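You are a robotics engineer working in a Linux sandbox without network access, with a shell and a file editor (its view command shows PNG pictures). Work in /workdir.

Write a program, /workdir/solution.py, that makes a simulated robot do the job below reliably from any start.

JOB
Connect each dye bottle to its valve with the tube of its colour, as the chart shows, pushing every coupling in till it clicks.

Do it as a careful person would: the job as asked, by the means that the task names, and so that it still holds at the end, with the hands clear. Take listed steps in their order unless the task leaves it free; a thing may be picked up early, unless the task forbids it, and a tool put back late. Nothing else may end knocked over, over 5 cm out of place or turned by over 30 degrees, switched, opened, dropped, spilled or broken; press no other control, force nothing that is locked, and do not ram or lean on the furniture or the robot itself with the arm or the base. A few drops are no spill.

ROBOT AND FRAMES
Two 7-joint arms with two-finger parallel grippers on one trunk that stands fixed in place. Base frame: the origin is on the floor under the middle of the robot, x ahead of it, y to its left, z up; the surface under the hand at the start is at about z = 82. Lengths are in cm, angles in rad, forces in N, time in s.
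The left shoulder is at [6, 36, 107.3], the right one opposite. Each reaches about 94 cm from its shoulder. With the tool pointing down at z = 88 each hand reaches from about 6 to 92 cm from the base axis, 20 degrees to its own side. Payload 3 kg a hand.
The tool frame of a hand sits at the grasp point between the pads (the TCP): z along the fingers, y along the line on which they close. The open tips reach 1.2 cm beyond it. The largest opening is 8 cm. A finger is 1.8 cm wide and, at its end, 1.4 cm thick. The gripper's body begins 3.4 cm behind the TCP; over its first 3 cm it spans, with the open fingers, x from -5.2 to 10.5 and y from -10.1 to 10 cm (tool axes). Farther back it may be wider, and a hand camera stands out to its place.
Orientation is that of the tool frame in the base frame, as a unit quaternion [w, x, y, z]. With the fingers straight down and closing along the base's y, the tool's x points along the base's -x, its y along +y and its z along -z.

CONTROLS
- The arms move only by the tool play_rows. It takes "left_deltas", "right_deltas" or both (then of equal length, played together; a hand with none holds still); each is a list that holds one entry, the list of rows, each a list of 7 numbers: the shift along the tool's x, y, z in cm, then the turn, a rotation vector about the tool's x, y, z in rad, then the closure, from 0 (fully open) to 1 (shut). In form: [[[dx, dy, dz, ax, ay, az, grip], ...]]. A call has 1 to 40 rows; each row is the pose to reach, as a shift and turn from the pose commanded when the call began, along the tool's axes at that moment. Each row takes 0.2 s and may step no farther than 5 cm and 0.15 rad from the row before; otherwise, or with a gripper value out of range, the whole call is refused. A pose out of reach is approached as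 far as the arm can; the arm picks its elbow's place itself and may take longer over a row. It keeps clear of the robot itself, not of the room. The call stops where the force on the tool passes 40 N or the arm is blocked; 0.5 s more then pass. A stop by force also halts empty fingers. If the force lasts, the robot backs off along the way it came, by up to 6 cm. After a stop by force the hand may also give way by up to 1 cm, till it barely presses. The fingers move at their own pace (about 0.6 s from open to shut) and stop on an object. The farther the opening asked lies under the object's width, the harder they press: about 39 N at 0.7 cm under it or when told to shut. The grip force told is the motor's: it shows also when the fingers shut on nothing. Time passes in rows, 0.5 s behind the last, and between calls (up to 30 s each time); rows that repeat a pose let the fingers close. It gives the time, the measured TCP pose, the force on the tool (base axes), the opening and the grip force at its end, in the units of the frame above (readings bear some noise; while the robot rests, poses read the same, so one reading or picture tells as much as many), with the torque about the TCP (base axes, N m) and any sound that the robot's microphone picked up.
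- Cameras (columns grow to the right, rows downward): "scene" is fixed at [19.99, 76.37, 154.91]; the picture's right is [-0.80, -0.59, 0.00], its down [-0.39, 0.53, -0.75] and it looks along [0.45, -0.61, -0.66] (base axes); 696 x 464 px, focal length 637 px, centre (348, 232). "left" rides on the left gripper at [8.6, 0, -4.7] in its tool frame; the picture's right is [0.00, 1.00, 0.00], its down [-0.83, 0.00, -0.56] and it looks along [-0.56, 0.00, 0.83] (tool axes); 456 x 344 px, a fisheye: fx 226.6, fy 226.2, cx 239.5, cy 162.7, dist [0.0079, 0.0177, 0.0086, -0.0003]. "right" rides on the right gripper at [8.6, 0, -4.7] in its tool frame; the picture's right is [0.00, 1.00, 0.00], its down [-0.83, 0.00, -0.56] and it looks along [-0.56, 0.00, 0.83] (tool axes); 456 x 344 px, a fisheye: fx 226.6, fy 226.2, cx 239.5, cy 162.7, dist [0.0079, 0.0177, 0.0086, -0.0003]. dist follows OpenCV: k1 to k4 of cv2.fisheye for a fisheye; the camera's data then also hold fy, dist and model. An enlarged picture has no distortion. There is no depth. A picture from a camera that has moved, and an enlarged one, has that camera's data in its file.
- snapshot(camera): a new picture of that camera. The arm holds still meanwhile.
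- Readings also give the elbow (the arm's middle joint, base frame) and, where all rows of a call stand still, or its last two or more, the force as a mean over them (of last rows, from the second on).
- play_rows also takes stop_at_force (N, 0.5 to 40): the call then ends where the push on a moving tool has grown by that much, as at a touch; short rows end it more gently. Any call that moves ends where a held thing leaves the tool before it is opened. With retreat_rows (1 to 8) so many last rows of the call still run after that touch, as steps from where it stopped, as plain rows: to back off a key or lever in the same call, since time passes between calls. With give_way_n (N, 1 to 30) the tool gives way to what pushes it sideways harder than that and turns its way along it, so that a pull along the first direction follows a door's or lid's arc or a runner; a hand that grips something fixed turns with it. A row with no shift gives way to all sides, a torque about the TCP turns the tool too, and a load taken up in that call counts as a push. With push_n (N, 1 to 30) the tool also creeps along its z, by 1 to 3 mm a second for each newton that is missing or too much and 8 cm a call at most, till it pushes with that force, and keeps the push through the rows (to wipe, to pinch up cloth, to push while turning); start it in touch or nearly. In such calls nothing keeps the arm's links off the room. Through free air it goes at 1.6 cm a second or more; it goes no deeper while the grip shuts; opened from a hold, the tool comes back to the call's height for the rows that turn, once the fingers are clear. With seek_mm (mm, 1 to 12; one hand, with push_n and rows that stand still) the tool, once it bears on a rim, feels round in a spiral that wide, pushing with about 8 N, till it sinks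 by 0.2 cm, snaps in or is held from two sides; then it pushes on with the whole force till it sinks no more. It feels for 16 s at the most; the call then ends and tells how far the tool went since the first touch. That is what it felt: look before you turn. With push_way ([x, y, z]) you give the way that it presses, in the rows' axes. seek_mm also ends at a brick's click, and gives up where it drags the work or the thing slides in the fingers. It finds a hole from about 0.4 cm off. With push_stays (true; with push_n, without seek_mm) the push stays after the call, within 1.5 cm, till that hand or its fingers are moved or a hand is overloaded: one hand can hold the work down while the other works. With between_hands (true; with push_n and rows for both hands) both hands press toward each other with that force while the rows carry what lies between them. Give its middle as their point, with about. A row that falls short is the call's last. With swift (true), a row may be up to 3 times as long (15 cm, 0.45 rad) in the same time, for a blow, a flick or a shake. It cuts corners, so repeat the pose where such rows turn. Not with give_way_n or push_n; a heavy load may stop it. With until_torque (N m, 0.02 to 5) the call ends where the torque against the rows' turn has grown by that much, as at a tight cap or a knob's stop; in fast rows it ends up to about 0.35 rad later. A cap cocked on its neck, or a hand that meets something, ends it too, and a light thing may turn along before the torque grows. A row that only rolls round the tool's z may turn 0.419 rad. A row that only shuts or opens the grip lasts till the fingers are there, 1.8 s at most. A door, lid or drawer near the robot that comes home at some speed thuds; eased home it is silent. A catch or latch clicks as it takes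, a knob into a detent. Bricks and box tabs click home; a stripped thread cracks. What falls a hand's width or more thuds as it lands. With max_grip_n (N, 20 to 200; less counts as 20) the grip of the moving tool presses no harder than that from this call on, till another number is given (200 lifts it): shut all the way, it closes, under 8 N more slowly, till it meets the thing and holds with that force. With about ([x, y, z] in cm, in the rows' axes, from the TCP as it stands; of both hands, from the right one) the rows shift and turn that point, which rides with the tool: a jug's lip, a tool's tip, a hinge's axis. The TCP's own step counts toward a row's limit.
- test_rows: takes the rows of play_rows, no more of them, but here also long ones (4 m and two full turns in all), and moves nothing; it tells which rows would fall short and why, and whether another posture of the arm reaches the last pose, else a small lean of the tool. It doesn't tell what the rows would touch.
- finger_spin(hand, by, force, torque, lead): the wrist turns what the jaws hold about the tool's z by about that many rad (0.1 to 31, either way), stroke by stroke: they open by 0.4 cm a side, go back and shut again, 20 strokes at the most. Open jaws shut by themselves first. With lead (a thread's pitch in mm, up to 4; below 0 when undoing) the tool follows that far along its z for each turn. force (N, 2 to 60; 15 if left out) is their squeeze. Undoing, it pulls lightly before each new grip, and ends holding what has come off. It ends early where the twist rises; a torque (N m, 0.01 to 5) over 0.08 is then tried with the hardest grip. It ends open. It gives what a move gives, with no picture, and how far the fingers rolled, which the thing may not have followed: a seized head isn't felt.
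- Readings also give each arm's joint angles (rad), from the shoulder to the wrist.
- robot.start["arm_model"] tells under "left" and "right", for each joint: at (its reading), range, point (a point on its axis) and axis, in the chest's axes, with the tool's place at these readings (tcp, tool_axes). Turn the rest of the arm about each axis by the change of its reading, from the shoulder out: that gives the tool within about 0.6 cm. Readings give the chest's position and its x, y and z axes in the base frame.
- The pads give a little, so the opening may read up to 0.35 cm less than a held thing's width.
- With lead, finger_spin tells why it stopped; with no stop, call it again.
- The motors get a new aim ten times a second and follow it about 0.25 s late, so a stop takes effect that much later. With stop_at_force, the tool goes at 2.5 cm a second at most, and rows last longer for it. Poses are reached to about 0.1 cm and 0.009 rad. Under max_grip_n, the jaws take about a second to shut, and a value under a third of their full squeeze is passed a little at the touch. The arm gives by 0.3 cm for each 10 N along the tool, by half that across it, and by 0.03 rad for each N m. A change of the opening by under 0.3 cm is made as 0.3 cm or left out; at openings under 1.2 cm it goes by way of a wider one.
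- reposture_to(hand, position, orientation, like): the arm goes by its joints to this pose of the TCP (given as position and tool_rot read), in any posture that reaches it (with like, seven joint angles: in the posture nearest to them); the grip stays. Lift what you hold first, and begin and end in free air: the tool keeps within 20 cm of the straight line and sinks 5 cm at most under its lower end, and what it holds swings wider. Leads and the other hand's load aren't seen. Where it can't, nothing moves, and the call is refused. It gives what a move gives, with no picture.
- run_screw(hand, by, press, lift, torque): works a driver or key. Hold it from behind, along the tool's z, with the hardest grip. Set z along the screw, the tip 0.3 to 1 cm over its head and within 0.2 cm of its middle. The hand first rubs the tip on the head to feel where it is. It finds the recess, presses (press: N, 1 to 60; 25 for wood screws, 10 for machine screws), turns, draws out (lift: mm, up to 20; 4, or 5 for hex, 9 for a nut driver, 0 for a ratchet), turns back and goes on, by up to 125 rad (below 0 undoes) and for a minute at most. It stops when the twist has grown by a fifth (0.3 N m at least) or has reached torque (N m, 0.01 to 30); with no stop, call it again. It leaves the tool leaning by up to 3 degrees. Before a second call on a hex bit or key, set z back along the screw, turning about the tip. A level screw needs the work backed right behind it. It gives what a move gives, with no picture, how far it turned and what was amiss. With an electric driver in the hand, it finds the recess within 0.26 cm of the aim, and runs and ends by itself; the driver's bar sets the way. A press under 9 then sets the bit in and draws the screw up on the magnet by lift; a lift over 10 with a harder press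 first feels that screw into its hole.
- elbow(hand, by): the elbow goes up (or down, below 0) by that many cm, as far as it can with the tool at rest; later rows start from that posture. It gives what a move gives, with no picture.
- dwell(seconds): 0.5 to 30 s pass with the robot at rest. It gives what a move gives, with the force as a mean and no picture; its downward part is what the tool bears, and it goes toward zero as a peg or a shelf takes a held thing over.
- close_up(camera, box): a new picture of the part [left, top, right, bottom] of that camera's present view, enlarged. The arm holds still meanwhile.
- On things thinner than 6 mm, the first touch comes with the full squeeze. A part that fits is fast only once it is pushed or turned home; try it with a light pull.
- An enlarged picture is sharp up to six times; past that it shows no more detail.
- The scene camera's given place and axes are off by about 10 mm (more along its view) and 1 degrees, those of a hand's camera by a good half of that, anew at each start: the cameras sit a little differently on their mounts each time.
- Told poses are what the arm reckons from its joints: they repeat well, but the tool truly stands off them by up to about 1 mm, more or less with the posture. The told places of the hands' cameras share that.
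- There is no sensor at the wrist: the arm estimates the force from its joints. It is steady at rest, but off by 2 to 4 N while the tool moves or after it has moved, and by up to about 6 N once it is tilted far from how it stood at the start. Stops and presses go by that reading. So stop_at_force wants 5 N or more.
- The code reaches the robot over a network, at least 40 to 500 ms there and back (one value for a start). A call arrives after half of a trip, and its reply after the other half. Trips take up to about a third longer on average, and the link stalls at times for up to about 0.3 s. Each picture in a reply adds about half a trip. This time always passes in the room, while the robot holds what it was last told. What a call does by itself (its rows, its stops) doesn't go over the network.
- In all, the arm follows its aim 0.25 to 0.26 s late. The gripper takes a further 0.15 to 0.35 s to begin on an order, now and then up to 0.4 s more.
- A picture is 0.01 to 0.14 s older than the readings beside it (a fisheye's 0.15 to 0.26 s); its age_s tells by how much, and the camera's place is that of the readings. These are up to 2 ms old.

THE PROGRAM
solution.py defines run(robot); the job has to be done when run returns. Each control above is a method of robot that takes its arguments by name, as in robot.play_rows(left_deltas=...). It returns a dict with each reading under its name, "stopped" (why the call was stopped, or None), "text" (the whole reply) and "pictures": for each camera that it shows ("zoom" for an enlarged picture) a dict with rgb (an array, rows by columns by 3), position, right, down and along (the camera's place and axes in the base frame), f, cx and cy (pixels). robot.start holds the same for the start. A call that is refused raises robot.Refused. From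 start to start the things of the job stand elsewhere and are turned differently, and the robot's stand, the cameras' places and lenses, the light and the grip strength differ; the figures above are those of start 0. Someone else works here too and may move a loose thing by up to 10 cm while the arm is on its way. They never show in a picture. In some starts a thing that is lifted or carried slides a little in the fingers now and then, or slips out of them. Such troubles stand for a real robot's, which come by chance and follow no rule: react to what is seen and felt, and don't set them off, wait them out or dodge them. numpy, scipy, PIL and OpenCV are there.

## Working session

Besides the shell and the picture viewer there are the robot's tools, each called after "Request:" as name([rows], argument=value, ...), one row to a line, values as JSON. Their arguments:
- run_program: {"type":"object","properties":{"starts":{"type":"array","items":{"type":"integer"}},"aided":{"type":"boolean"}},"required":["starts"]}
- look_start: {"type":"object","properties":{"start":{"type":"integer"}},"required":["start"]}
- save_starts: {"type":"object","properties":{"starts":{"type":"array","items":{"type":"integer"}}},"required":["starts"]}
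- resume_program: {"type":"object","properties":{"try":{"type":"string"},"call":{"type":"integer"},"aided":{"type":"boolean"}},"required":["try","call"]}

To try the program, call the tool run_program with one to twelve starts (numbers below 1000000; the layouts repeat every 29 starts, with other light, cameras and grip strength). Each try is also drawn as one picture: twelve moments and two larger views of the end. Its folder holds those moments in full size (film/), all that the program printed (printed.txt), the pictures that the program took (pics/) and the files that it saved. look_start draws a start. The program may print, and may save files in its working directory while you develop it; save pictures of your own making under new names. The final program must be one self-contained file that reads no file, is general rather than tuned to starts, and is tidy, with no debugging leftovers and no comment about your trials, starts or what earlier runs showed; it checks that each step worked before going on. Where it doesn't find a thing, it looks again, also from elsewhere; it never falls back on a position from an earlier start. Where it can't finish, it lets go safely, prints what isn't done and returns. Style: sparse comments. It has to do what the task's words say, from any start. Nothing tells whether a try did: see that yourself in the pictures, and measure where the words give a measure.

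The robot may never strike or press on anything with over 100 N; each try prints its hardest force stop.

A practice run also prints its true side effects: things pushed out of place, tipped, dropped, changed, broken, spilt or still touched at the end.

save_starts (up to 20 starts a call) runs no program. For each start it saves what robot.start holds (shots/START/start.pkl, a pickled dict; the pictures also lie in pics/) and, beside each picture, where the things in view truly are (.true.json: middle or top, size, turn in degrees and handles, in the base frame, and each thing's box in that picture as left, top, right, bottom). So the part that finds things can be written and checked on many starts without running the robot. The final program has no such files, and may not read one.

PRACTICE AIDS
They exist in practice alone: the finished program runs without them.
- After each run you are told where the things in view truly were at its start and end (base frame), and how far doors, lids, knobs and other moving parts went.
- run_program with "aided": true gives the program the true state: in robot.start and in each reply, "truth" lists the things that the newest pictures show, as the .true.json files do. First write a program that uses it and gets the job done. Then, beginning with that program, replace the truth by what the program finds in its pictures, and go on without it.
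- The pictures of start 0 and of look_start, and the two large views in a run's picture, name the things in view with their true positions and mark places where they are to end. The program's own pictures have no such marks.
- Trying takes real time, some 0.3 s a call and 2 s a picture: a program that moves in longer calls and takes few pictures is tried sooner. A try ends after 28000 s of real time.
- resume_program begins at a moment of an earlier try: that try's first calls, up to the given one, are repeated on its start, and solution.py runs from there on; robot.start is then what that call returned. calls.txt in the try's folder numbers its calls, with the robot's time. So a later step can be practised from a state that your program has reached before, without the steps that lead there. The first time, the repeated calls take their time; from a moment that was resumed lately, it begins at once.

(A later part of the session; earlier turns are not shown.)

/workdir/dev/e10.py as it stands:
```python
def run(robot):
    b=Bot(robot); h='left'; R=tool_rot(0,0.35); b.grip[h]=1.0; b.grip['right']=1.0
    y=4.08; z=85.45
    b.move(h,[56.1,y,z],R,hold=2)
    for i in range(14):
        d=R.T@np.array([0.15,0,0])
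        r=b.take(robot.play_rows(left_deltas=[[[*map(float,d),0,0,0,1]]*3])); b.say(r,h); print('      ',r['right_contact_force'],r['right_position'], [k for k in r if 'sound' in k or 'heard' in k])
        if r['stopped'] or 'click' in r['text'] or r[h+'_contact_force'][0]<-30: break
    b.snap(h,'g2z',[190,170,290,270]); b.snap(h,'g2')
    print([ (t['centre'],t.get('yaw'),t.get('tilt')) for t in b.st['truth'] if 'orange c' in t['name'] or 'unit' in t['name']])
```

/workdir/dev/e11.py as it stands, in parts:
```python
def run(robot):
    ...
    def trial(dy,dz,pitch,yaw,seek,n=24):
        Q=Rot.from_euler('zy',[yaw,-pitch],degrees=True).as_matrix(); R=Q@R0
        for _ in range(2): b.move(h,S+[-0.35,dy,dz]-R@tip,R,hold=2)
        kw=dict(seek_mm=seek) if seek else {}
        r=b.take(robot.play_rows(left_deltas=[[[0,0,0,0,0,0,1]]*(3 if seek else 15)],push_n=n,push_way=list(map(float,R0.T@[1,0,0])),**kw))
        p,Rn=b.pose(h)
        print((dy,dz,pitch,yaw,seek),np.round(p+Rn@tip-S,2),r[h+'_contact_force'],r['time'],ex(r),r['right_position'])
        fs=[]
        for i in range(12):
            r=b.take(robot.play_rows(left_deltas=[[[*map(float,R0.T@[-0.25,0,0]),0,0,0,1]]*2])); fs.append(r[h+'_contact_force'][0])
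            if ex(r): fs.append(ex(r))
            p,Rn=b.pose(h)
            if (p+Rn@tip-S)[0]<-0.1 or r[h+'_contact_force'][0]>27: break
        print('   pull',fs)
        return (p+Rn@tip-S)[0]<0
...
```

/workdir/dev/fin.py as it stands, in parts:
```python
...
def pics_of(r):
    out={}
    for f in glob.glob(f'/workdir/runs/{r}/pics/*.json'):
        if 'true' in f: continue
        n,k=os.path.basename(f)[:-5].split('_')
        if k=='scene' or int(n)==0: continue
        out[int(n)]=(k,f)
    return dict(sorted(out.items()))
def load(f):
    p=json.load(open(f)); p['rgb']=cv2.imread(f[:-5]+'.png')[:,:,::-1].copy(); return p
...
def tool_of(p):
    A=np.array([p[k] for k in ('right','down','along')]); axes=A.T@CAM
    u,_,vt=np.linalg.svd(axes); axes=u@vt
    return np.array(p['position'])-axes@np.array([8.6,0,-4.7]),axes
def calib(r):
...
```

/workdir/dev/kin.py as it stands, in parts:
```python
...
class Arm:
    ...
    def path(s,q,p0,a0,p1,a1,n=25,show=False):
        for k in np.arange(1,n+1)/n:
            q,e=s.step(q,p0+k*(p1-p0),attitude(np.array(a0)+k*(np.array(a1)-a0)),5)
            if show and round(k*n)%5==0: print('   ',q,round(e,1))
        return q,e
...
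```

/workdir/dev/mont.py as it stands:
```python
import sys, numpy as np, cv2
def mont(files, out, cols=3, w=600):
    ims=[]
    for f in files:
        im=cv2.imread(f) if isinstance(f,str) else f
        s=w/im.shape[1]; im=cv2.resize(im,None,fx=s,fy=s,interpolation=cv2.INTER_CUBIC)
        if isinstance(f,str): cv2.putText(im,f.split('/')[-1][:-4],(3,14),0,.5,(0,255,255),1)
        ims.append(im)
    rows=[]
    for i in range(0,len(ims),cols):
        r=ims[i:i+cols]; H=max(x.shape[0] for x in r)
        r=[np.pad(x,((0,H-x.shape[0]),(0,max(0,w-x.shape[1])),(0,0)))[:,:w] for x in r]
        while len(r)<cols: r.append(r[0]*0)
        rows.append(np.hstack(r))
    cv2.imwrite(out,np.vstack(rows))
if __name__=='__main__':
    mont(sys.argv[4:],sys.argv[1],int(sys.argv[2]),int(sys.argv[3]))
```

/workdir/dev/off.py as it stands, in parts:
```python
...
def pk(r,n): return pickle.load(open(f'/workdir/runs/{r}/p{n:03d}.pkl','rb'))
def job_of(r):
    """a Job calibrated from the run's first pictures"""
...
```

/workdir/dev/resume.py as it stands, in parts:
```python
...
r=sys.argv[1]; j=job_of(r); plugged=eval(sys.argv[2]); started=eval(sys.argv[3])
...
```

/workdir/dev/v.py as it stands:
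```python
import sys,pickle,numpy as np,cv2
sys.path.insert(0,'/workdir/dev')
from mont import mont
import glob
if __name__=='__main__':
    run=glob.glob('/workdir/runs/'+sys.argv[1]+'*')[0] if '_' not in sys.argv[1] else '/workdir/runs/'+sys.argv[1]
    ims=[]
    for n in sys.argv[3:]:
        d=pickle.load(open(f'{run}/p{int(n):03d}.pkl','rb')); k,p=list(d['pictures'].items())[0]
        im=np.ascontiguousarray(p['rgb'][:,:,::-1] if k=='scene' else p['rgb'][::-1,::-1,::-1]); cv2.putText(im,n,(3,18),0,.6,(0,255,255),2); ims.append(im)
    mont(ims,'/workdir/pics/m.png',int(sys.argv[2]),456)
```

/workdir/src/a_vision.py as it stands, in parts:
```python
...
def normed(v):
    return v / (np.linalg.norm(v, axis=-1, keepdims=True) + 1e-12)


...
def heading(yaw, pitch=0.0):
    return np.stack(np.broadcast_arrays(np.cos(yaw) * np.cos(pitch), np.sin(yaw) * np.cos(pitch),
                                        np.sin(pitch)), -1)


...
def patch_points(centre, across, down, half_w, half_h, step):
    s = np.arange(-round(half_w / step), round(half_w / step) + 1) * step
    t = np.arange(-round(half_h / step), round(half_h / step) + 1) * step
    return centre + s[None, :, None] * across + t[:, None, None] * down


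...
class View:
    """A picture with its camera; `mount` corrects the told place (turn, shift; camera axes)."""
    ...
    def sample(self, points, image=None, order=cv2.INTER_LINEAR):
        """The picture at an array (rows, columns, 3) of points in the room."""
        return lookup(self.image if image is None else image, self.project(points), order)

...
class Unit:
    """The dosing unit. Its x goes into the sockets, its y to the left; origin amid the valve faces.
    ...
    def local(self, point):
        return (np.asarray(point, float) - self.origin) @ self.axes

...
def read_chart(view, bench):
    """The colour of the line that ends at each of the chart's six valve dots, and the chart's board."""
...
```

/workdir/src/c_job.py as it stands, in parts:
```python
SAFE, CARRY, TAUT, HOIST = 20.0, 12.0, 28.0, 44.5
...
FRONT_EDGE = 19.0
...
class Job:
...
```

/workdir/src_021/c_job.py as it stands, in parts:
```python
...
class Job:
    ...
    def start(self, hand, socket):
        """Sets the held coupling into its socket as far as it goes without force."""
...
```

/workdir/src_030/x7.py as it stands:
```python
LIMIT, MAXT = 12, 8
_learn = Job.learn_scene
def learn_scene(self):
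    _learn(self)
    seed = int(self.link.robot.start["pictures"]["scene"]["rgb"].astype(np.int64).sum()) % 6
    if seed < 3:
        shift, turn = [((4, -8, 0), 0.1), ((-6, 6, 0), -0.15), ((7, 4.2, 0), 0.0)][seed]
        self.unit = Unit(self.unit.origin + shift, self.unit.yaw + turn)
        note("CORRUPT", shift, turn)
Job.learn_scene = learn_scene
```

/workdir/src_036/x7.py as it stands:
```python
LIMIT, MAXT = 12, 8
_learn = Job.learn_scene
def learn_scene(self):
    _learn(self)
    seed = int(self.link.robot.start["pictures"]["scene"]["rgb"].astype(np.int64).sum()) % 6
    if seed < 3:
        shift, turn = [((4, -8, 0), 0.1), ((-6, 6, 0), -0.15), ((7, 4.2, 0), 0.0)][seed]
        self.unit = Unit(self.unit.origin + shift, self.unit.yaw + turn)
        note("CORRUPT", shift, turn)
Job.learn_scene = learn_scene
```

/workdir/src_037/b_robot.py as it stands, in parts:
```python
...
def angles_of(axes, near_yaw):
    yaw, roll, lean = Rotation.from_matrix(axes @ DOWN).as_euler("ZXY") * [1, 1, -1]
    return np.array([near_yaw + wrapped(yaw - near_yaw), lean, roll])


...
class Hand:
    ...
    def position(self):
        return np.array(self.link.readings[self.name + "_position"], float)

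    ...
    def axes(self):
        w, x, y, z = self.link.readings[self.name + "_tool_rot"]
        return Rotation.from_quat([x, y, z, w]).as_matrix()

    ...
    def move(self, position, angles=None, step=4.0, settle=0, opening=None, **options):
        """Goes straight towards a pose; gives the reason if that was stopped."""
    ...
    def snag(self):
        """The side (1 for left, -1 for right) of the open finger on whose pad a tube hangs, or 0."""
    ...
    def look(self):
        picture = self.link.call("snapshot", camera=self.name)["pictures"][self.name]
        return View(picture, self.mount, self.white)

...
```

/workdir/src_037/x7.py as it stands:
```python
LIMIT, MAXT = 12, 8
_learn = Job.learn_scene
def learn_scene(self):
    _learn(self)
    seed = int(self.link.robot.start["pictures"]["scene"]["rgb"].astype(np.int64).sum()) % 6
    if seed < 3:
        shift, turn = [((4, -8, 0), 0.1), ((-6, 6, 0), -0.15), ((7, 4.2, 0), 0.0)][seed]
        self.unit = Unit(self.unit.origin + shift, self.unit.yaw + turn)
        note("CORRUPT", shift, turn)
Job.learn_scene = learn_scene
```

View /workdir/pics/m.png

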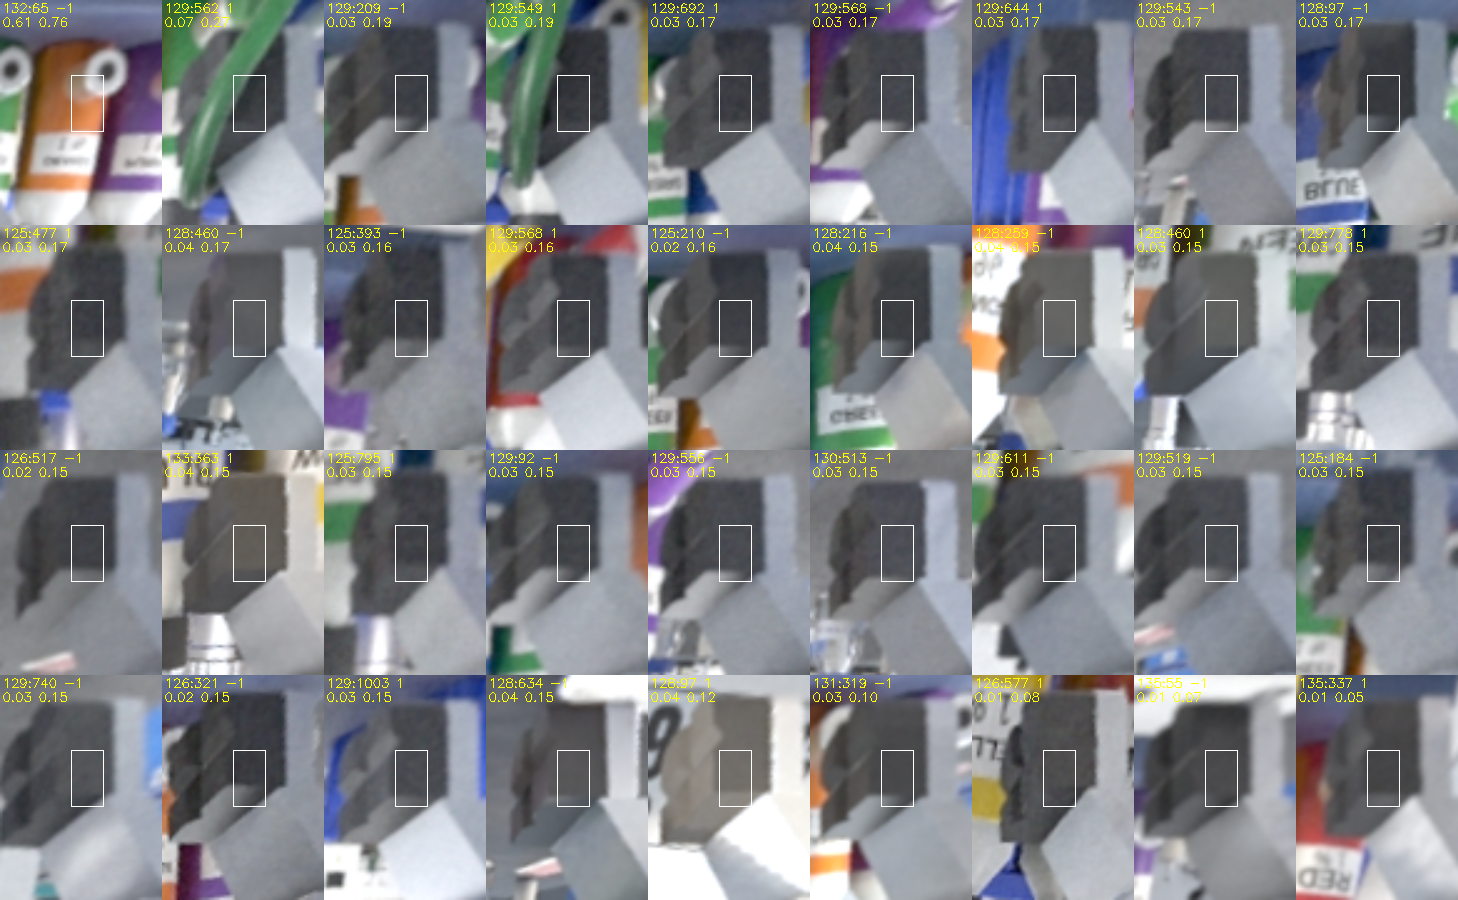

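```bash
cd /workdir && cat > /tmp/a.py <<'EOF'
exec(open('/workdir/dev/fin.py').read())
from multiprocessing import Pool
def note(*a): pass
XS=np.arange(-0.9,0.91,0.1); ZS=np.arange(1.0,-1.61,-0.1)
def grab(v,pos,axes,tag):
    out=[]
    for side in (1,-1):
        pts=np.array([[(x,side*4.0,z) for x in XS] for z in ZS])
        s,val=[v.sample(pos+pts@axes.T,c) for c in v.colours[1:3]]
        pts2=np.array([[(0.9,side*y,z) for y in np.arange(3,5.6,0.04)] for z in np.arange(1.4,-2.2,-0.04)])
        out.append((*tag,side,v.sample(pos+pts2@axes.T),s,val))
    return out
def one(r):
    out=[]
    if r[:3]=='037':
        C=calib(r)
        for n,(k,f) in pics_of(r).items():
            if k=='zoom' or n<70 or C[k][0]<55: continue
            p=json.load(open(f)); pos,axes=tool_of(p); a=angles_of(axes,0); h=pos[2]-C[k][2]
            track=abs(a[1]-0.35)<0.012 and abs(a[2])<0.012 and h>12.3
            if h<19 and not track and abs(a[1])>0.02:
                out+=grab(View(load(f),C[k][1],C[k][3]),pos,axes,(r,n))
    else:
        try: j=job_of(r)
        except Exception as e: return []
        for f in sorted(glob.glob(f'/workdir/runs/{r}/p*.pkl'))[17:]:
            d=pickle.load(open(f,'rb')); (k,p),=d['pictures'].items()
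            if k=='zoom': continue
            h=j.left if k=='left' else j.right; j.link.readings.update(d)
            if h.opening>7.9 and h.position[2]-h.bench<19:
                out+=grab(View(p,h.mount,h.white),h.position,h.axes,(r,int(f[-7:-4])))
    return out
runs=[f'037_start{s}' for s in range(124,136)]+[os.path.basename(d) for d in sorted(glob.glob('/workdir/runs/03[2-6]_start*')) if os.path.exists(d+'/p030.pkl') and 'scene' in open(d+'/log.txt').read()]
with Pool(2) as P: res=P.map(one,runs)
D=sum(res,[]); print(len(runs),len(D)); pickle.dump(D,open('/tmp/snag.pkl','wb'))
EOF
time python /tmp/a.py; cat > /tmp/b.py <<'EOF'
import pickle, numpy as np, cv2
D=pickle.load(open('/tmp/snag.pkl','rb'))
XS=np.arange(-0.9,0.91,0.1); ZS=np.arange(1.0,-1.61,-0.1)
def feat(d,x0=-0.15,x1=0.95,z0=-1.05,z1=0.05):
    s,v=d[4:6]; m=((XS>=x0)&(XS<=x1))[None]&((ZS>=z0)&(ZS<=z1))[:,None]
    return np.percentile((s*v)[m],85), np.percentile(s[m],85)
D.sort(key=lambda d:-feat(d)[1])
T=[]
for d in D[:27]:
    im=cv2.resize((np.clip(d[3],0,1)**0.7*255).astype(np.uint8)[:,:,::-1],None,fx=2.5,fy=2.5).copy()
    cv2.putText(im,f'{d[0][1:3]}_{d[0][9:]}:{d[1]} {d[2]}',(2,12),0,.42,(0,255,255),1); cv2.putText(im,'%.2f %.2f'%feat(d),(2,26),0,.42,(0,255,255),1)
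    T.append(im)
cv2.imwrite('pics/m.png',np.vstack([np.hstack(T[i:i+9]) for i in range(0,27,9)]))
print([(d[1],np.round(feat(d),2)) for d in D if d[0]=='037_start129' and d[2]==1 and 540<d[1]<565])
EOF
python /tmp/b.py
```

```text
24 936
[(549, array([0.12, 0.44], dtype=float32)), (562, array([0.16, 0.42], dtype=float32)), (543, array([0.09, 0.38], dtype=float32)), (556, array([0.02, 0.12], dtype=float32))]
real	0m19.267s
user	0m33.792s
sys	0m1.444s
```

View /workdir/pics/m.png

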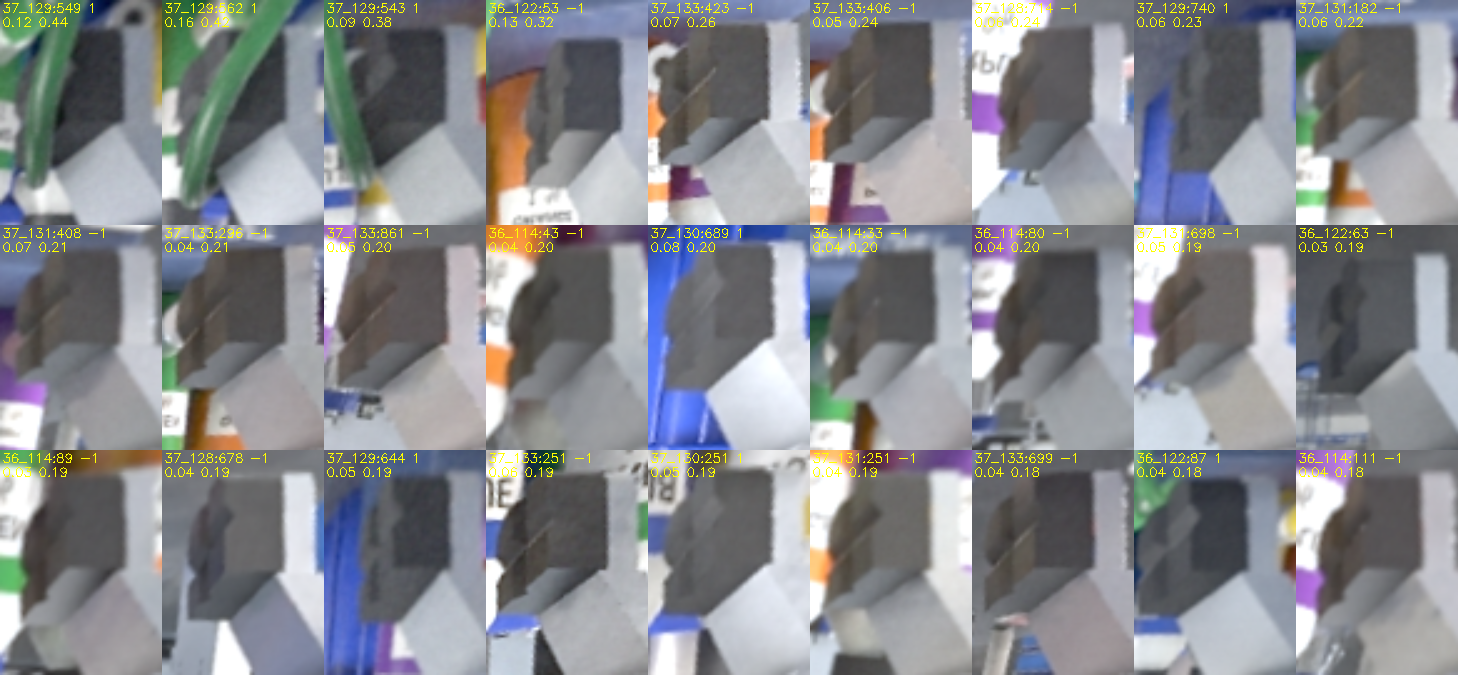

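```bash
cd /workdir && cat src/dbg.py; awk '$1>=468 && $1<=492' runs/037_start129/calls.txt | awk '{printf "%s:%s:%s ", $1, $2, substr($4,1,4)}' | fold -w 200; echo; cat > dev/resume2.py <<'EOF'
src=open('/workdir/dev/resume.py').read()
exec(open('/workdir/dev/fin.py').read())
def job_of(r):
    st=int(r.split('start')[1])%29; C=calib(r)
    j=Job(types.SimpleNamespace(start=pickle.load(open(f'/workdir/shots/{st}/start.pkl','rb'))))
    for h in j.hands: _,h.mount,h.bench,h.white=C[h.name][:4]
    j.unit=Unit(*C['left'][4:]); f=[f for k,f in pics_of(r).values() if k=='left'][6]
    c,j.board=read_chart(View(load(f),j.left.mount,j.left.white),j.left.bench); j.wanted=c+['red','yellow','blue','green','orange','purple']; j.edge=j.unit.origin[0]-FRONT_EDGE
    return j
exec(src.split('\n',1)[1])
EOF
python dev/resume2.py 037_start129 "[0,7,1,9,2,6,3,11,4]" "[]" 12 12 && cat src/x8.py | cut -c1-200; cat src/x9.py
```

```text
import pickle
np.set_printoptions(suppress=True, precision=2, linewidth=200)
LOG = open("log.txt", "w", buffering=1)
LINK = []
def note(tag, *things):
    out = [np.round(t, 2).tolist() if isinstance(t, (np.ndarray, float, np.floating)) else t for t in things]
    link = LINK[0]
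    colours = [t for t in things if isinstance(t, str) and t in HUES]
    points = [t for t in things if isinstance(t, np.ndarray) and t.shape == (3,) and t[2] > 70]
    truth = [t for t in link.readings.get("truth", []) if colours and t["name"] == colours[0] + " coupling"]
    if truth and points:
        truth = [min(truth, key=lambda t: np.linalg.norm(t["centre"] - points[0]))]
    extra = [(t["centre"], t.get("yaw", -90) + 90, 90 - t.get("tilt", 90)) for t in truth]
    print(f"#{link.count} p{link.pics} t{link.readings['time']:.0f} {tag}", *out, *(["TRUE", *extra] if extra else []), file=LOG)
_call = Link.call
Link.count = Link.pics = 0
def call(self, control, **arguments):
    LINK[:] = [self]
    reply = _call(self, control, **arguments)
    self.count += 1
    if reply.get("pictures"):
        self.pics += 1
        pickle.dump({**self.readings}, open(f"p{self.pics:03d}.pkl", "wb"))
    extra = [l for l in reply["text"].split("\n") if l and not l.startswith(("left", "right", "chest", "time", "truth", "taken", "stops so far"))]
    extra = [e.split("; the commanded")[0] for e in extra if "changed by as much as was asked" not in e]
    if control == "play_rows" and extra:
        note("   reply", [k for k in arguments if k.endswith("deltas")][0][0], *extra)
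    return reply
Link.call = call
def ends(job):
    out = []
    for t in job.link.readings.get("truth", []):
        if t["name"].endswith("coupling") and job.unit is not None:
            p = job.unit.local(t["centre"])
            if min(np.linalg.norm(job.unit.places - [0.9, 0, 0] - p, axis=1)) > 0.6:
                out.append(f"{t['name'][:3]}({p[0]:.0f},{p[1]:.0f},{p[2] + 2.6:.1f},{(t.get('yaw', -90) + 180) % 180 - 90:.0f})")
    return " ".join(sorted(out))
LIMIT, MAXT = 12, 99
_note = note
TROUBLES = []
def note(tag, *things):
    _note(tag, *things)
    if tag == "TROUBLE":
        TROUBLES.append(things)
        if len(TROUBLES) > MAXT:
            raise RuntimeError("too many troubles")
_run = run
def run(robot):
    try:
        _run(robot)
    except RuntimeError as e:
        print("ABORT", e)
    robot.snapshot(camera="scene")
    print("time", LINK[0].readings["time"], "troubles", len(TROUBLES), LINK[0].sounds.count("snap"), "snaps", LINK[0].sounds.count("pop"), "pops")
468:1033.9:play 469:1034.2:clos 470:1036.2:play 471:1038.2:play 472:1040.2:play 473:1040.4:clos 474:1043.5:repo 475:1047.9:play 476:1049.3:play 477:1051.1:play 478:1053.7:play 479:1055.7:play 480:1056
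.9:play 481:1059.0:play 482:1060.4:play 483:1064.0:play 484:1066.1:play 485:1066.4:snap 486:1068.7:play 487:1070.0:play 488:1072.6:play 489:1074.4:play 490:1077.0:play 491:1077.3:snap 492:1079.0:play 

LIMIT, MAXT = 12, 12
_init = Job.__init__
def init(self, robot):
    pictures = {n: robot.snapshot(camera=n)["pictures"][n] for n in ("left", "right")}
    start = dict(robot.start); start.update(robot.dwell(seconds=0.5)); start["pictures"] = pictures
    class R:
        def __getattr__(self, k): return start if k == "start" else getattr(robot, k)
    _init(self, R())
    self.unit, self.edge, self.wanted = Unit([49.15282903457334, 7.024121500533904, 84.67537650055083], -0.0033145153061109587), 30.152829034573337, ['yellow', 'green', 'red', 'purple', 'blue', 'orang
    self.board = Solid(*map(np.array, [[61.90663427011214, 41.99375138528795, 89.67537650055083], [[0.8525137190671602, 0.00503422028979704, 0.5226806055597331], [-0.004291796246501488, 0.999987328232
    for hand, (m, b, w) in zip(self.hands, [([0.002414454715860823, 0.011480172690201663, 0.001071409591932502, 1.1193634254578897, 0.35394147662098735, -0.2739596957666068], 82.07537650055083, [212.0
        hand.mount, hand.bench, hand.white = np.array(m), b, np.array(w, np.float32)
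    self.plugged, self.started = set([0, 7, 1, 9, 2, 6, 3, 11, 4]), set([])
    pass
Job.__init__ = init
_todo = Job.todo
Job.todo = lambda self: _todo(self)[:len(_todo(self)) - 12 + LIMIT]
def run(robot):
    start = dict(robot.start); start.update(robot.dwell(seconds=0.5))
    start["pictures"] = {n: robot.snapshot(camera=n)["pictures"][n] for n in ("left", "right")}
    class R:
        def __getattr__(self, k): return start if k == "start" else getattr(robot, k)
    job = Job(R()); h = job.left; h.closure = 1.0; h.bench = 82.0
    def show(tag):
        h.look(); note(tag, "orange", h.position, h.force, h.opening)
        v = View(h.link.call("snapshot", camera="scene")["pictures"]["scene"]); u = v.project(np.array([55, -13.6, 87]))
        h.link.call("close_up", camera="scene", box=[int(u[0] - 60), int(u[1] - 45), int(u[0] + 60), int(u[1] + 45)])
    show("start")
    h.ease_off(X); show("eased")
    h.grip(OPENING); show("open")
    h.move(h.position + 1.5 * upright(h.angles), step=0.5); show("up1.5")
    for _ in range(3):
        h.move(h.position + 2.5 * Z, step=2, stop_at_force=8); show("up")
```

```bash
cd /workdir && cat > /tmp/probe.py <<'EOF'
def run(robot):
    job = Job(robot); h = job.right; h.closure = 0.0
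    def show(tag, *more):
        h.look(); note(tag, job.unit.local(h.position), h.angles, h.force, h.opening, *more)
    show("start")
    start, angles = h.position, h.angles
    left = heading(angles[0] + np.pi / 2)
    r = h.move(start + 3 * left + 1 * Z, (*angles[:2], 0.9), step=1, stop_at_force=8); show("tilt", r)
    for k in range(6):
        r = h.move(h.position + 1.5 * normed(Z + left), step=0.2, stop_at_force=6); show("up", r)
        if r: break
    h.move(h.position, (*angles[:2], 0), settle=2); show("level")
EOF
cat src/x8.py /tmp/probe.py > src/x7.py; ./mk.sh src/x7.py
```

```text
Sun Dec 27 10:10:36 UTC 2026
```

Request:
resume_program(try="037_start129", call=485)

```text
start 129: the program ran to its end; ended at 1092 s after 20 calls; force stops 2, the hardest at 40 N; side effects: du base is still touched; du red tube is still touched; picture: runs/038_start129/film.png
truly, at the start (base frame, cm): red tube middle [45.7, -21.1, 82.8]; red coupling middle [56.1, -18.8, 83.2], turned -89.0 degrees; red coupling middle [56.2, -22.8, 83.2], turned -89.0 degrees; yellow tube middle [41.9, 31.0, 82.8]; yellow coupling middle [52.5, 32.6, 83.2], turned -93.0 degrees; yellow coupling middle [52.3, 28.6, 83.2], turned -93.0 degrees; blue tube middle [42.7, 47.0, 82.8]; blue coupling middle [53.3, 48.5, 83.2], turned -93.0 degrees; blue coupling middle [53.1, 44.5, 83.2], turned -93.0 degrees; green tube middle [45.8, -29.0, 82.8]; green coupling middle [56.3, -26.8, 83.2], turned -89.0 degrees; green coupling middle [56.3, -30.8, 83.2], turned -89.0 degrees; orange tube middle [42.3, 39.0, 82.8]; orange coupling middle [52.9, 40.5, 83.2], turned -93.0 degrees; orange coupling middle [52.7, 36.6, 83.2], turned -93.0 degrees; purple tube middle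 [45.5, -13.1, 82.8]
truly, at the end (base frame, cm): red tube middle [45.0, 16.3, 86.4]; red coupling middle [48.4, 9.0, 84.6], turned -89.0 degrees; red coupling middle [56.6, 17.5, 90.8], turned -89.0 degrees; yellow tube middle [44.4, 12.2, 85.0]; yellow coupling middle [48.3, 17.4, 84.6], turned -89.0 degrees; yellow coupling middle [56.7, 13.3, 90.8], turned -89.0 degrees; blue tube middle [35.4, -2.4, 83.0]; blue coupling middle [48.6, 0.6, 84.6], turned -89.0 degrees; blue coupling middle [38.4, -14.9, 83.2], turned -143.0 degrees; green tube middle [45.2, 5.2, 87.2]; green coupling middle [48.4, 13.2, 84.6], turned -88.0 degrees; green coupling middle [56.7, 4.9, 90.8], turned -89.0 degrees; orange tube middle [42.3, 38.9, 82.8]; orange coupling middle [52.9, 40.5, 83.2], turned -93.0 degrees; orange coupling middle [52.7, 36.5, 83.2], turned -93.0 degrees; purple tube middle [44.5, -2.5, 85.2]
```

```bash
cd /workdir && cat runs/038_start129/log.txt | cut -c1-220; ls runs/038_start129/*.pkl | wc -l; python dev/v.py 038_start129 4 $(seq 1 $(ls runs/038_start129/*.pkl | wc -l))
```

```text
#1 p1 t1069 start [-1.27, -6.82, 9.37] [0.02, 0.25, 0.1] [-1.6, -1.2, -0.4] 7.97
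#3 p2 t1072 tilt [-1.25, -3.76, 10.38] [0.01, 0.25, 0.9] [-1.9, 0.1, 0.5] 7.97 None
#5 p3 t1075 up [-1.35, -2.65, 11.47] [0.01, 0.25, 0.9] [-3.1, -0.7, 0.0] 7.97 None
#7 p4 t1078 up [-1.37, -1.62, 12.45] [0.02, 0.25, 0.9] [-5.0, -1.5, 1.4] 7.97 None
#9 p5 t1080 up [-1.41, -0.59, 13.48] [0.01, 0.25, 0.9] [-5.2, -0.8, 2.2] 7.97 None
#11 p6 t1083 up [-1.37, 0.5, 14.65] [0.01, 0.25, 0.9] [-4.1, -0.4, 1.1] 7.97 None
#13 p7 t1086 up [-1.43, 1.52, 15.69] [0.01, 0.25, 0.9] [-3.4, -0.7, 0.8] 7.97 None
#15 p8 t1089 up [-1.51, 2.59, 16.74] [0.02, 0.25, 0.9] [-2.7, -1.4, 1.9] 7.97 None
#17 p9 t1092 level [-1.46, 2.61, 16.72] [0.02, 0.24, 0.0] [-0.5, -1.3, -1.5] 7.97
9
```

View /workdir/pics/m.png

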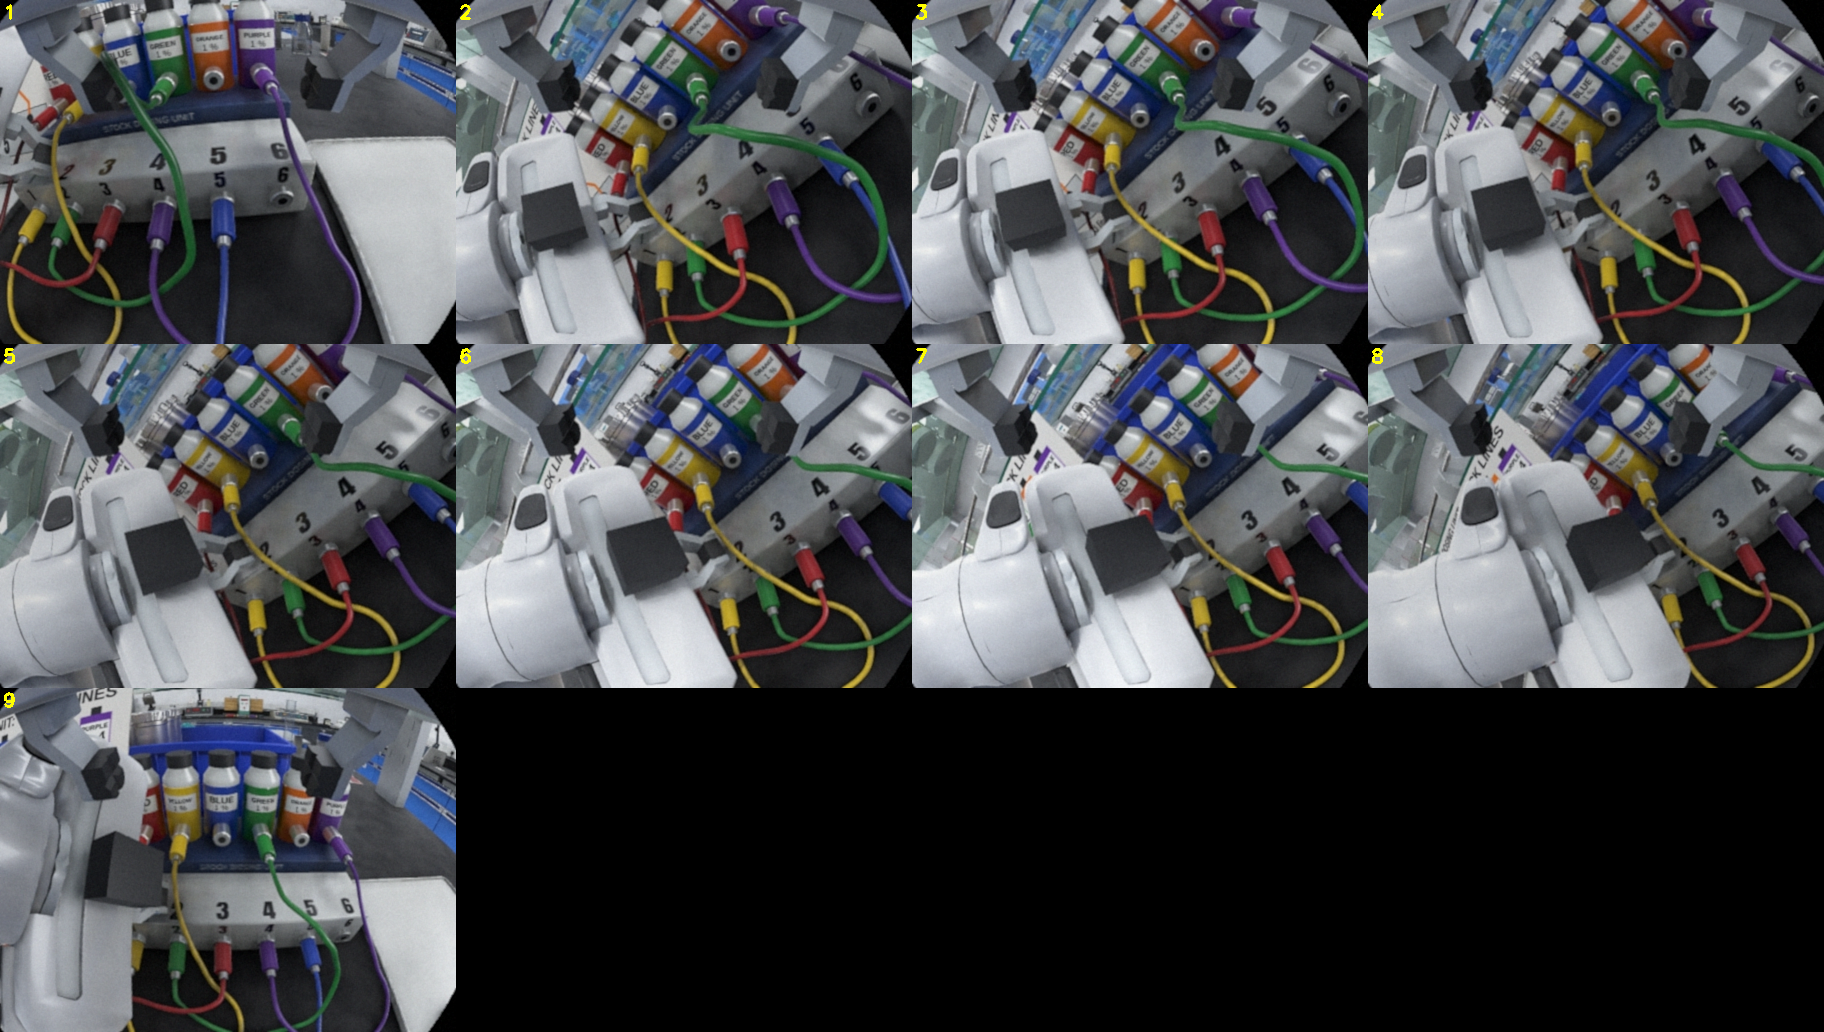

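```bash
cd /workdir && cat > /tmp/probe.py <<'EOF'
def run(robot):
    job = Job(robot); h = job.right; h.closure = 0.0
    def show(tag, *more):
        h.look(); note(tag, job.unit.local(h.position), h.angles, h.force, h.opening, *more)
    start, angles = h.position, h.angles
    left = heading(angles[0] + np.pi / 2)
    r = h.move(np.array([*start[:2], h.bench + TAUT]), angles, step=2, stop_at_force=7); show("tug", bool(r))
    h.move(start, angles, step=2); show("back")
    r = h.move(start - 3 * left + 1 * Z, (*angles[:2], -0.9), step=1, stop_at_force=8); note("wrong", job.unit.local(h.position), h.angles, h.force, bool(r))
    r = h.move(h.position + 2 * Z, step=0.5, stop_at_force=6); show("wrong up", bool(r))
    h.move(h.position, (*angles[:2], 0), settle=2); show("level")
    r = h.move(start + 4 * left + 2 * Z, (*angles[:2], 0.9), step=1, stop_at_force=8); show("tilt", bool(r))
    for k in range(5):
        r = h.move(h.position + 1.5 * normed(0.5 * Z + left), step=0.2, stop_at_force=6); show("up", bool(r))
        if r: break
    h.move(h.position, (*angles[:2], 0), settle=2); show("level")
EOF
cat src/x8.py /tmp/probe.py > src/x7.py; ./mk.sh src/x7.py
```

```text
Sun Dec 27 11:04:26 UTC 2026
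```

Request:
resume_program(try="037_start129", call=485)

```text
start 129: the program ran to its end; ended at 1092 s after 18 calls; force stops 0; side effects: du red tube is still touched; du green tube is still touched; picture: runs/039_start129/film.png
truly, at the start (base frame, cm): red tube middle [45.7, -21.1, 82.8]; red coupling middle [56.1, -18.8, 83.2], turned -89.0 degrees; red coupling middle [56.2, -22.8, 83.2], turned -89.0 degrees; yellow tube middle [41.9, 31.0, 82.8]; yellow coupling middle [52.5, 32.6, 83.2], turned -93.0 degrees; yellow coupling middle [52.3, 28.6, 83.2], turned -93.0 degrees; blue tube middle [42.7, 47.0, 82.8]; blue coupling middle [53.3, 48.5, 83.2], turned -93.0 degrees; blue coupling middle [53.1, 44.5, 83.2], turned -93.0 degrees; green tube middle [45.8, -29.0, 82.8]; green coupling middle [56.3, -26.8, 83.2], turned -89.0 degrees; green coupling middle [56.3, -30.8, 83.2], turned -89.0 degrees; orange tube middle [42.3, 39.0, 82.8]; orange coupling middle [52.9, 40.5, 83.2], turned -93.0 degrees; orange coupling middle [52.7, 36.6, 83.2], turned -93.0 degrees; purple tube middle [45.5, -13.1, 82.8]
truly, at the end (base frame, cm): red tube middle [45.1, 16.6, 86.4]; red coupling middle [48.3, 9.1, 84.6], turned -90.0 degrees; red coupling middle [56.5, 17.6, 90.8], turned -89.0 degrees; yellow tube middle [44.4, 12.2, 85.0]; yellow coupling middle [48.2, 17.5, 84.6], turned -90.0 degrees; yellow coupling middle [56.6, 13.4, 90.8], turned -89.0 degrees; blue tube middle [35.3, -2.4, 83.0]; blue coupling middle [48.4, 0.7, 84.6], turned -89.0 degrees; blue coupling middle [38.4, -15.0, 83.2], turned -144.0 degrees; green tube middle [46.3, 6.9, 90.4]; green coupling middle [48.3, 13.3, 84.6], turned -88.0 degrees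; green coupling middle [56.5, 5.0, 90.9], turned -91.0 degrees; orange tube middle [42.3, 38.9, 82.8]; orange coupling middle [52.9, 40.5, 83.2], turned -93.0 degrees; orange coupling middle [52.7, 36.5, 83.2], turned -93.0 degrees; purple tube middle [44.2, -1.0, 85.5]
```

```bash
cd /workdir; r=$(ls runs | tail -1); cat runs/$r/log.txt | cut -c1-220; python dev/v.py $r 4 $(seq 1 $(ls runs/$r/*.pkl | wc -l))
```

```text
#2 p1 t1071 tug [-1.23, -6.89, 11.94] [0.01, 0.25, 0.09] [2.2, -0.7, -5.1] 7.97 True
#4 p2 t1073 back [-1.39, -6.69, 9.43] [0.03, 0.26, 0.11] [-0.5, -1.3, 0.0] 7.97
#5 p2 t1076 wrong [-1.11, -9.87, 10.31] [0.02, 0.25, -0.9] [0.6, -1.9, -2.1] False
#7 p3 t1078 wrong up [-1.12, -9.82, 12.31] [0.03, 0.24, -0.9] [-0.3, -1.8, -3.4] 7.97 False
#9 p4 t1081 level [-1.02, -9.84, 12.14] [0.02, 0.25, -0.01] [1.9, 0.9, -3.9] 7.99
#11 p5 t1085 tilt [-1.14, -5.24, 11.27] [-0.01, 0.24, 0.6] [2.3, -0.4, -7.8] 7.88 True
#13 p6 t1088 up [-0.98, -4.42, 11.54] [-0.02, 0.23, 0.59] [2.2, -2.0, -8.0] 7.86 True
#15 p7 t1091 level [-1.17, -4.27, 11.89] [0.03, 0.27, 0.02] [-0.2, -1.4, -0.9] 7.97
```

View /workdir/pics/m.png

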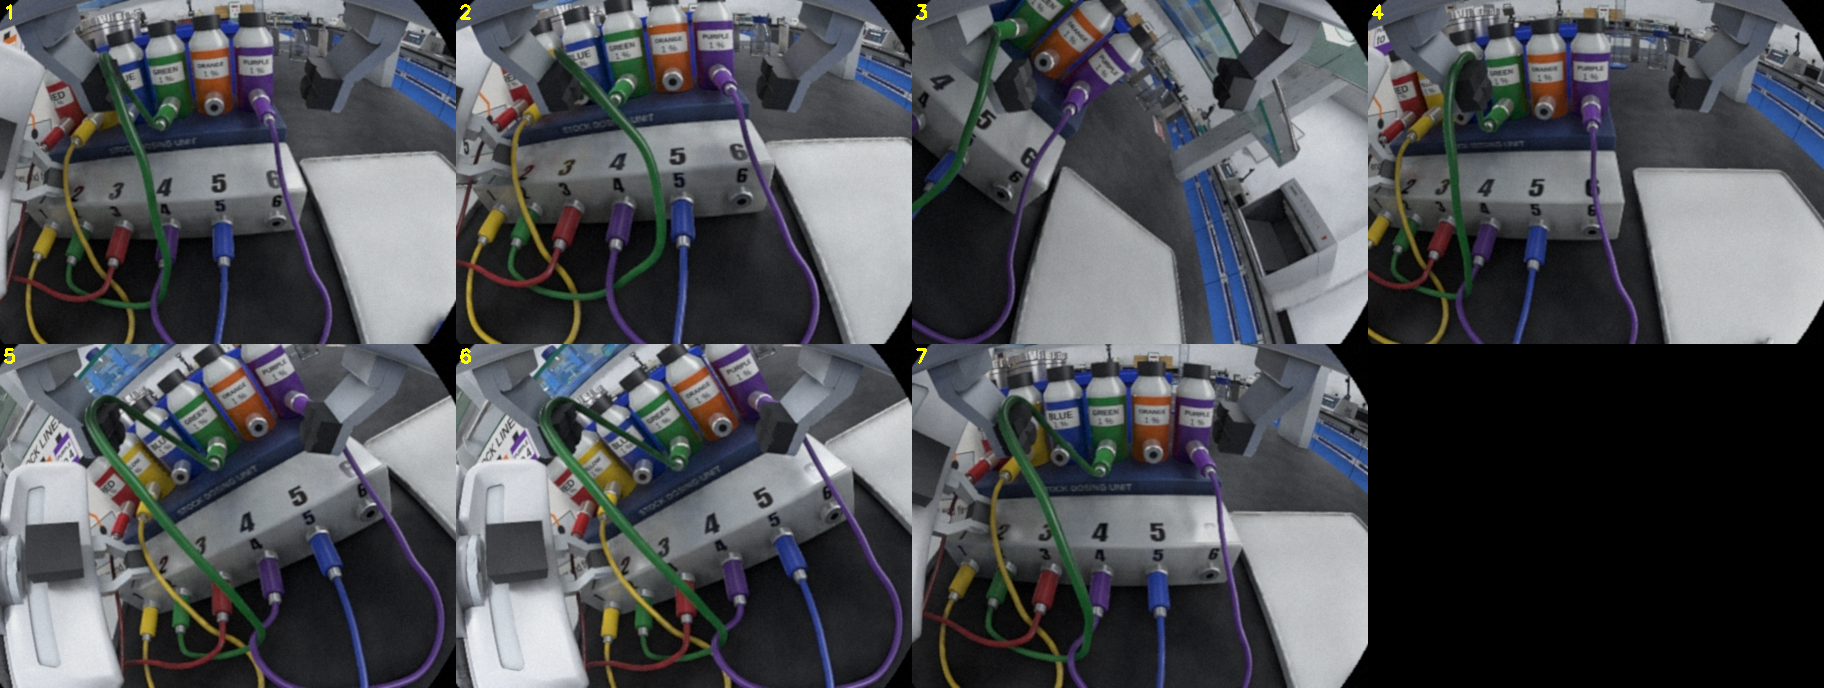

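```bash
cd /workdir && cat > /tmp/c.py <<'EOF'
exec(open('/workdir/dev/fin.py').read())
C=calib('037_start129')['right']
for r,n in [('038_start129',k) for k in range(1,10)]+[('039_start129',k) for k in range(1,8)]:
    d=pk(r,n); (k,p),=d['pictures'].items(); v=View(p,C[1],C[3]); pos=np.array(d['right_position']); w,x,y,z=d['right_tool_rot']; axes=Rotation.from_quat([x,y,z,w]).as_matrix()
    _,s,val,_=v.colours; out=[]
    for side in (1,-1):
        inner = patch_points(np.array([0.4, 4 * side, -0.5]), X, Z, 0.5, 0.5, 0.1)
        front = patch_points(np.array([0.9, 4.4 * side, -0.3]), Y, Z, 0.2, 0.5, 0.1)
        out+=[np.percentile(v.sample(pos+f@axes.T,s*np.maximum(1,2.3*val)),85) for f in (inner,front)]
    print(r[:3],n,np.round(out,2),d['right_contact_force'],d['right_torque'])
EOF
python /tmp/c.py
```

```text
038 1 [0.19 0.15 0.07 0.17] [-1.6, -1.2, -0.4] [0.06, -0.14, 0.03]
038 2 [0.15 0.13 0.08 0.16] [-1.9, 0.1, 0.5] [-0.02, 0.02, -0.26]
038 3 [0.13 0.13 0.09 0.13] [-3.1, -0.7, 0.0] [0.03, -0.22, -0.3]
038 4 [0.19 0.12 0.1  0.15] [-5.0, -1.5, 1.4] [-0.05, -0.32, -0.42]
038 5 [0.17 0.12 0.1  0.11] [-5.2, -0.8, 2.2] [-0.18, -0.29, -0.45]
038 6 [0.15 0.11 0.1  0.11] [-4.1, -0.4, 1.1] [-0.2, -0.4, -0.37]
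038 7 [0.17 0.11 0.09 0.11] [-3.4, -0.7, 0.8] [-0.27, -0.43, -0.37]
038 8 [0.16 0.11 0.09 0.13] [-2.7, -1.4, 1.9] [-0.11, -0.21, -0.32]
038 9 [0.13 0.14 0.12 0.18] [-0.5, -1.3, -1.5] [0.0, -0.04, 0.08]
039 1 [0.44 0.18 0.07 0.18] [2.2, -0.7, -5.1] [-0.16, 0.13, -0.16]
039 2 [0.15 0.15 0.09 0.19] [-0.5, -1.3, 0.0] [0.03, -0.05, 0.18]
039 3 [0.12 0.12 0.19 0.18] [-0.3, -1.8, -3.4] [-0.32, -0.08, 0.12]
039 4 [0.12 0.36 0.08 0.13] [1.9, 0.9, -3.9] [-0.34, 0.09, -0.1]
039 5 [0.22 0.47 0.1  0.15] [2.3, -0.4, -7.8] [-0.35, 0.05, -0.29]
039 6 [0.15 0.52 0.1  0.15] [2.2, -2.0, -8.0] [-0.38, -0.01, -0.23]
039 7 [0.2  0.47 0.1  0.17] [-0.2, -1.4, -0.9] [-0.1, -0.08, 0.08]
```

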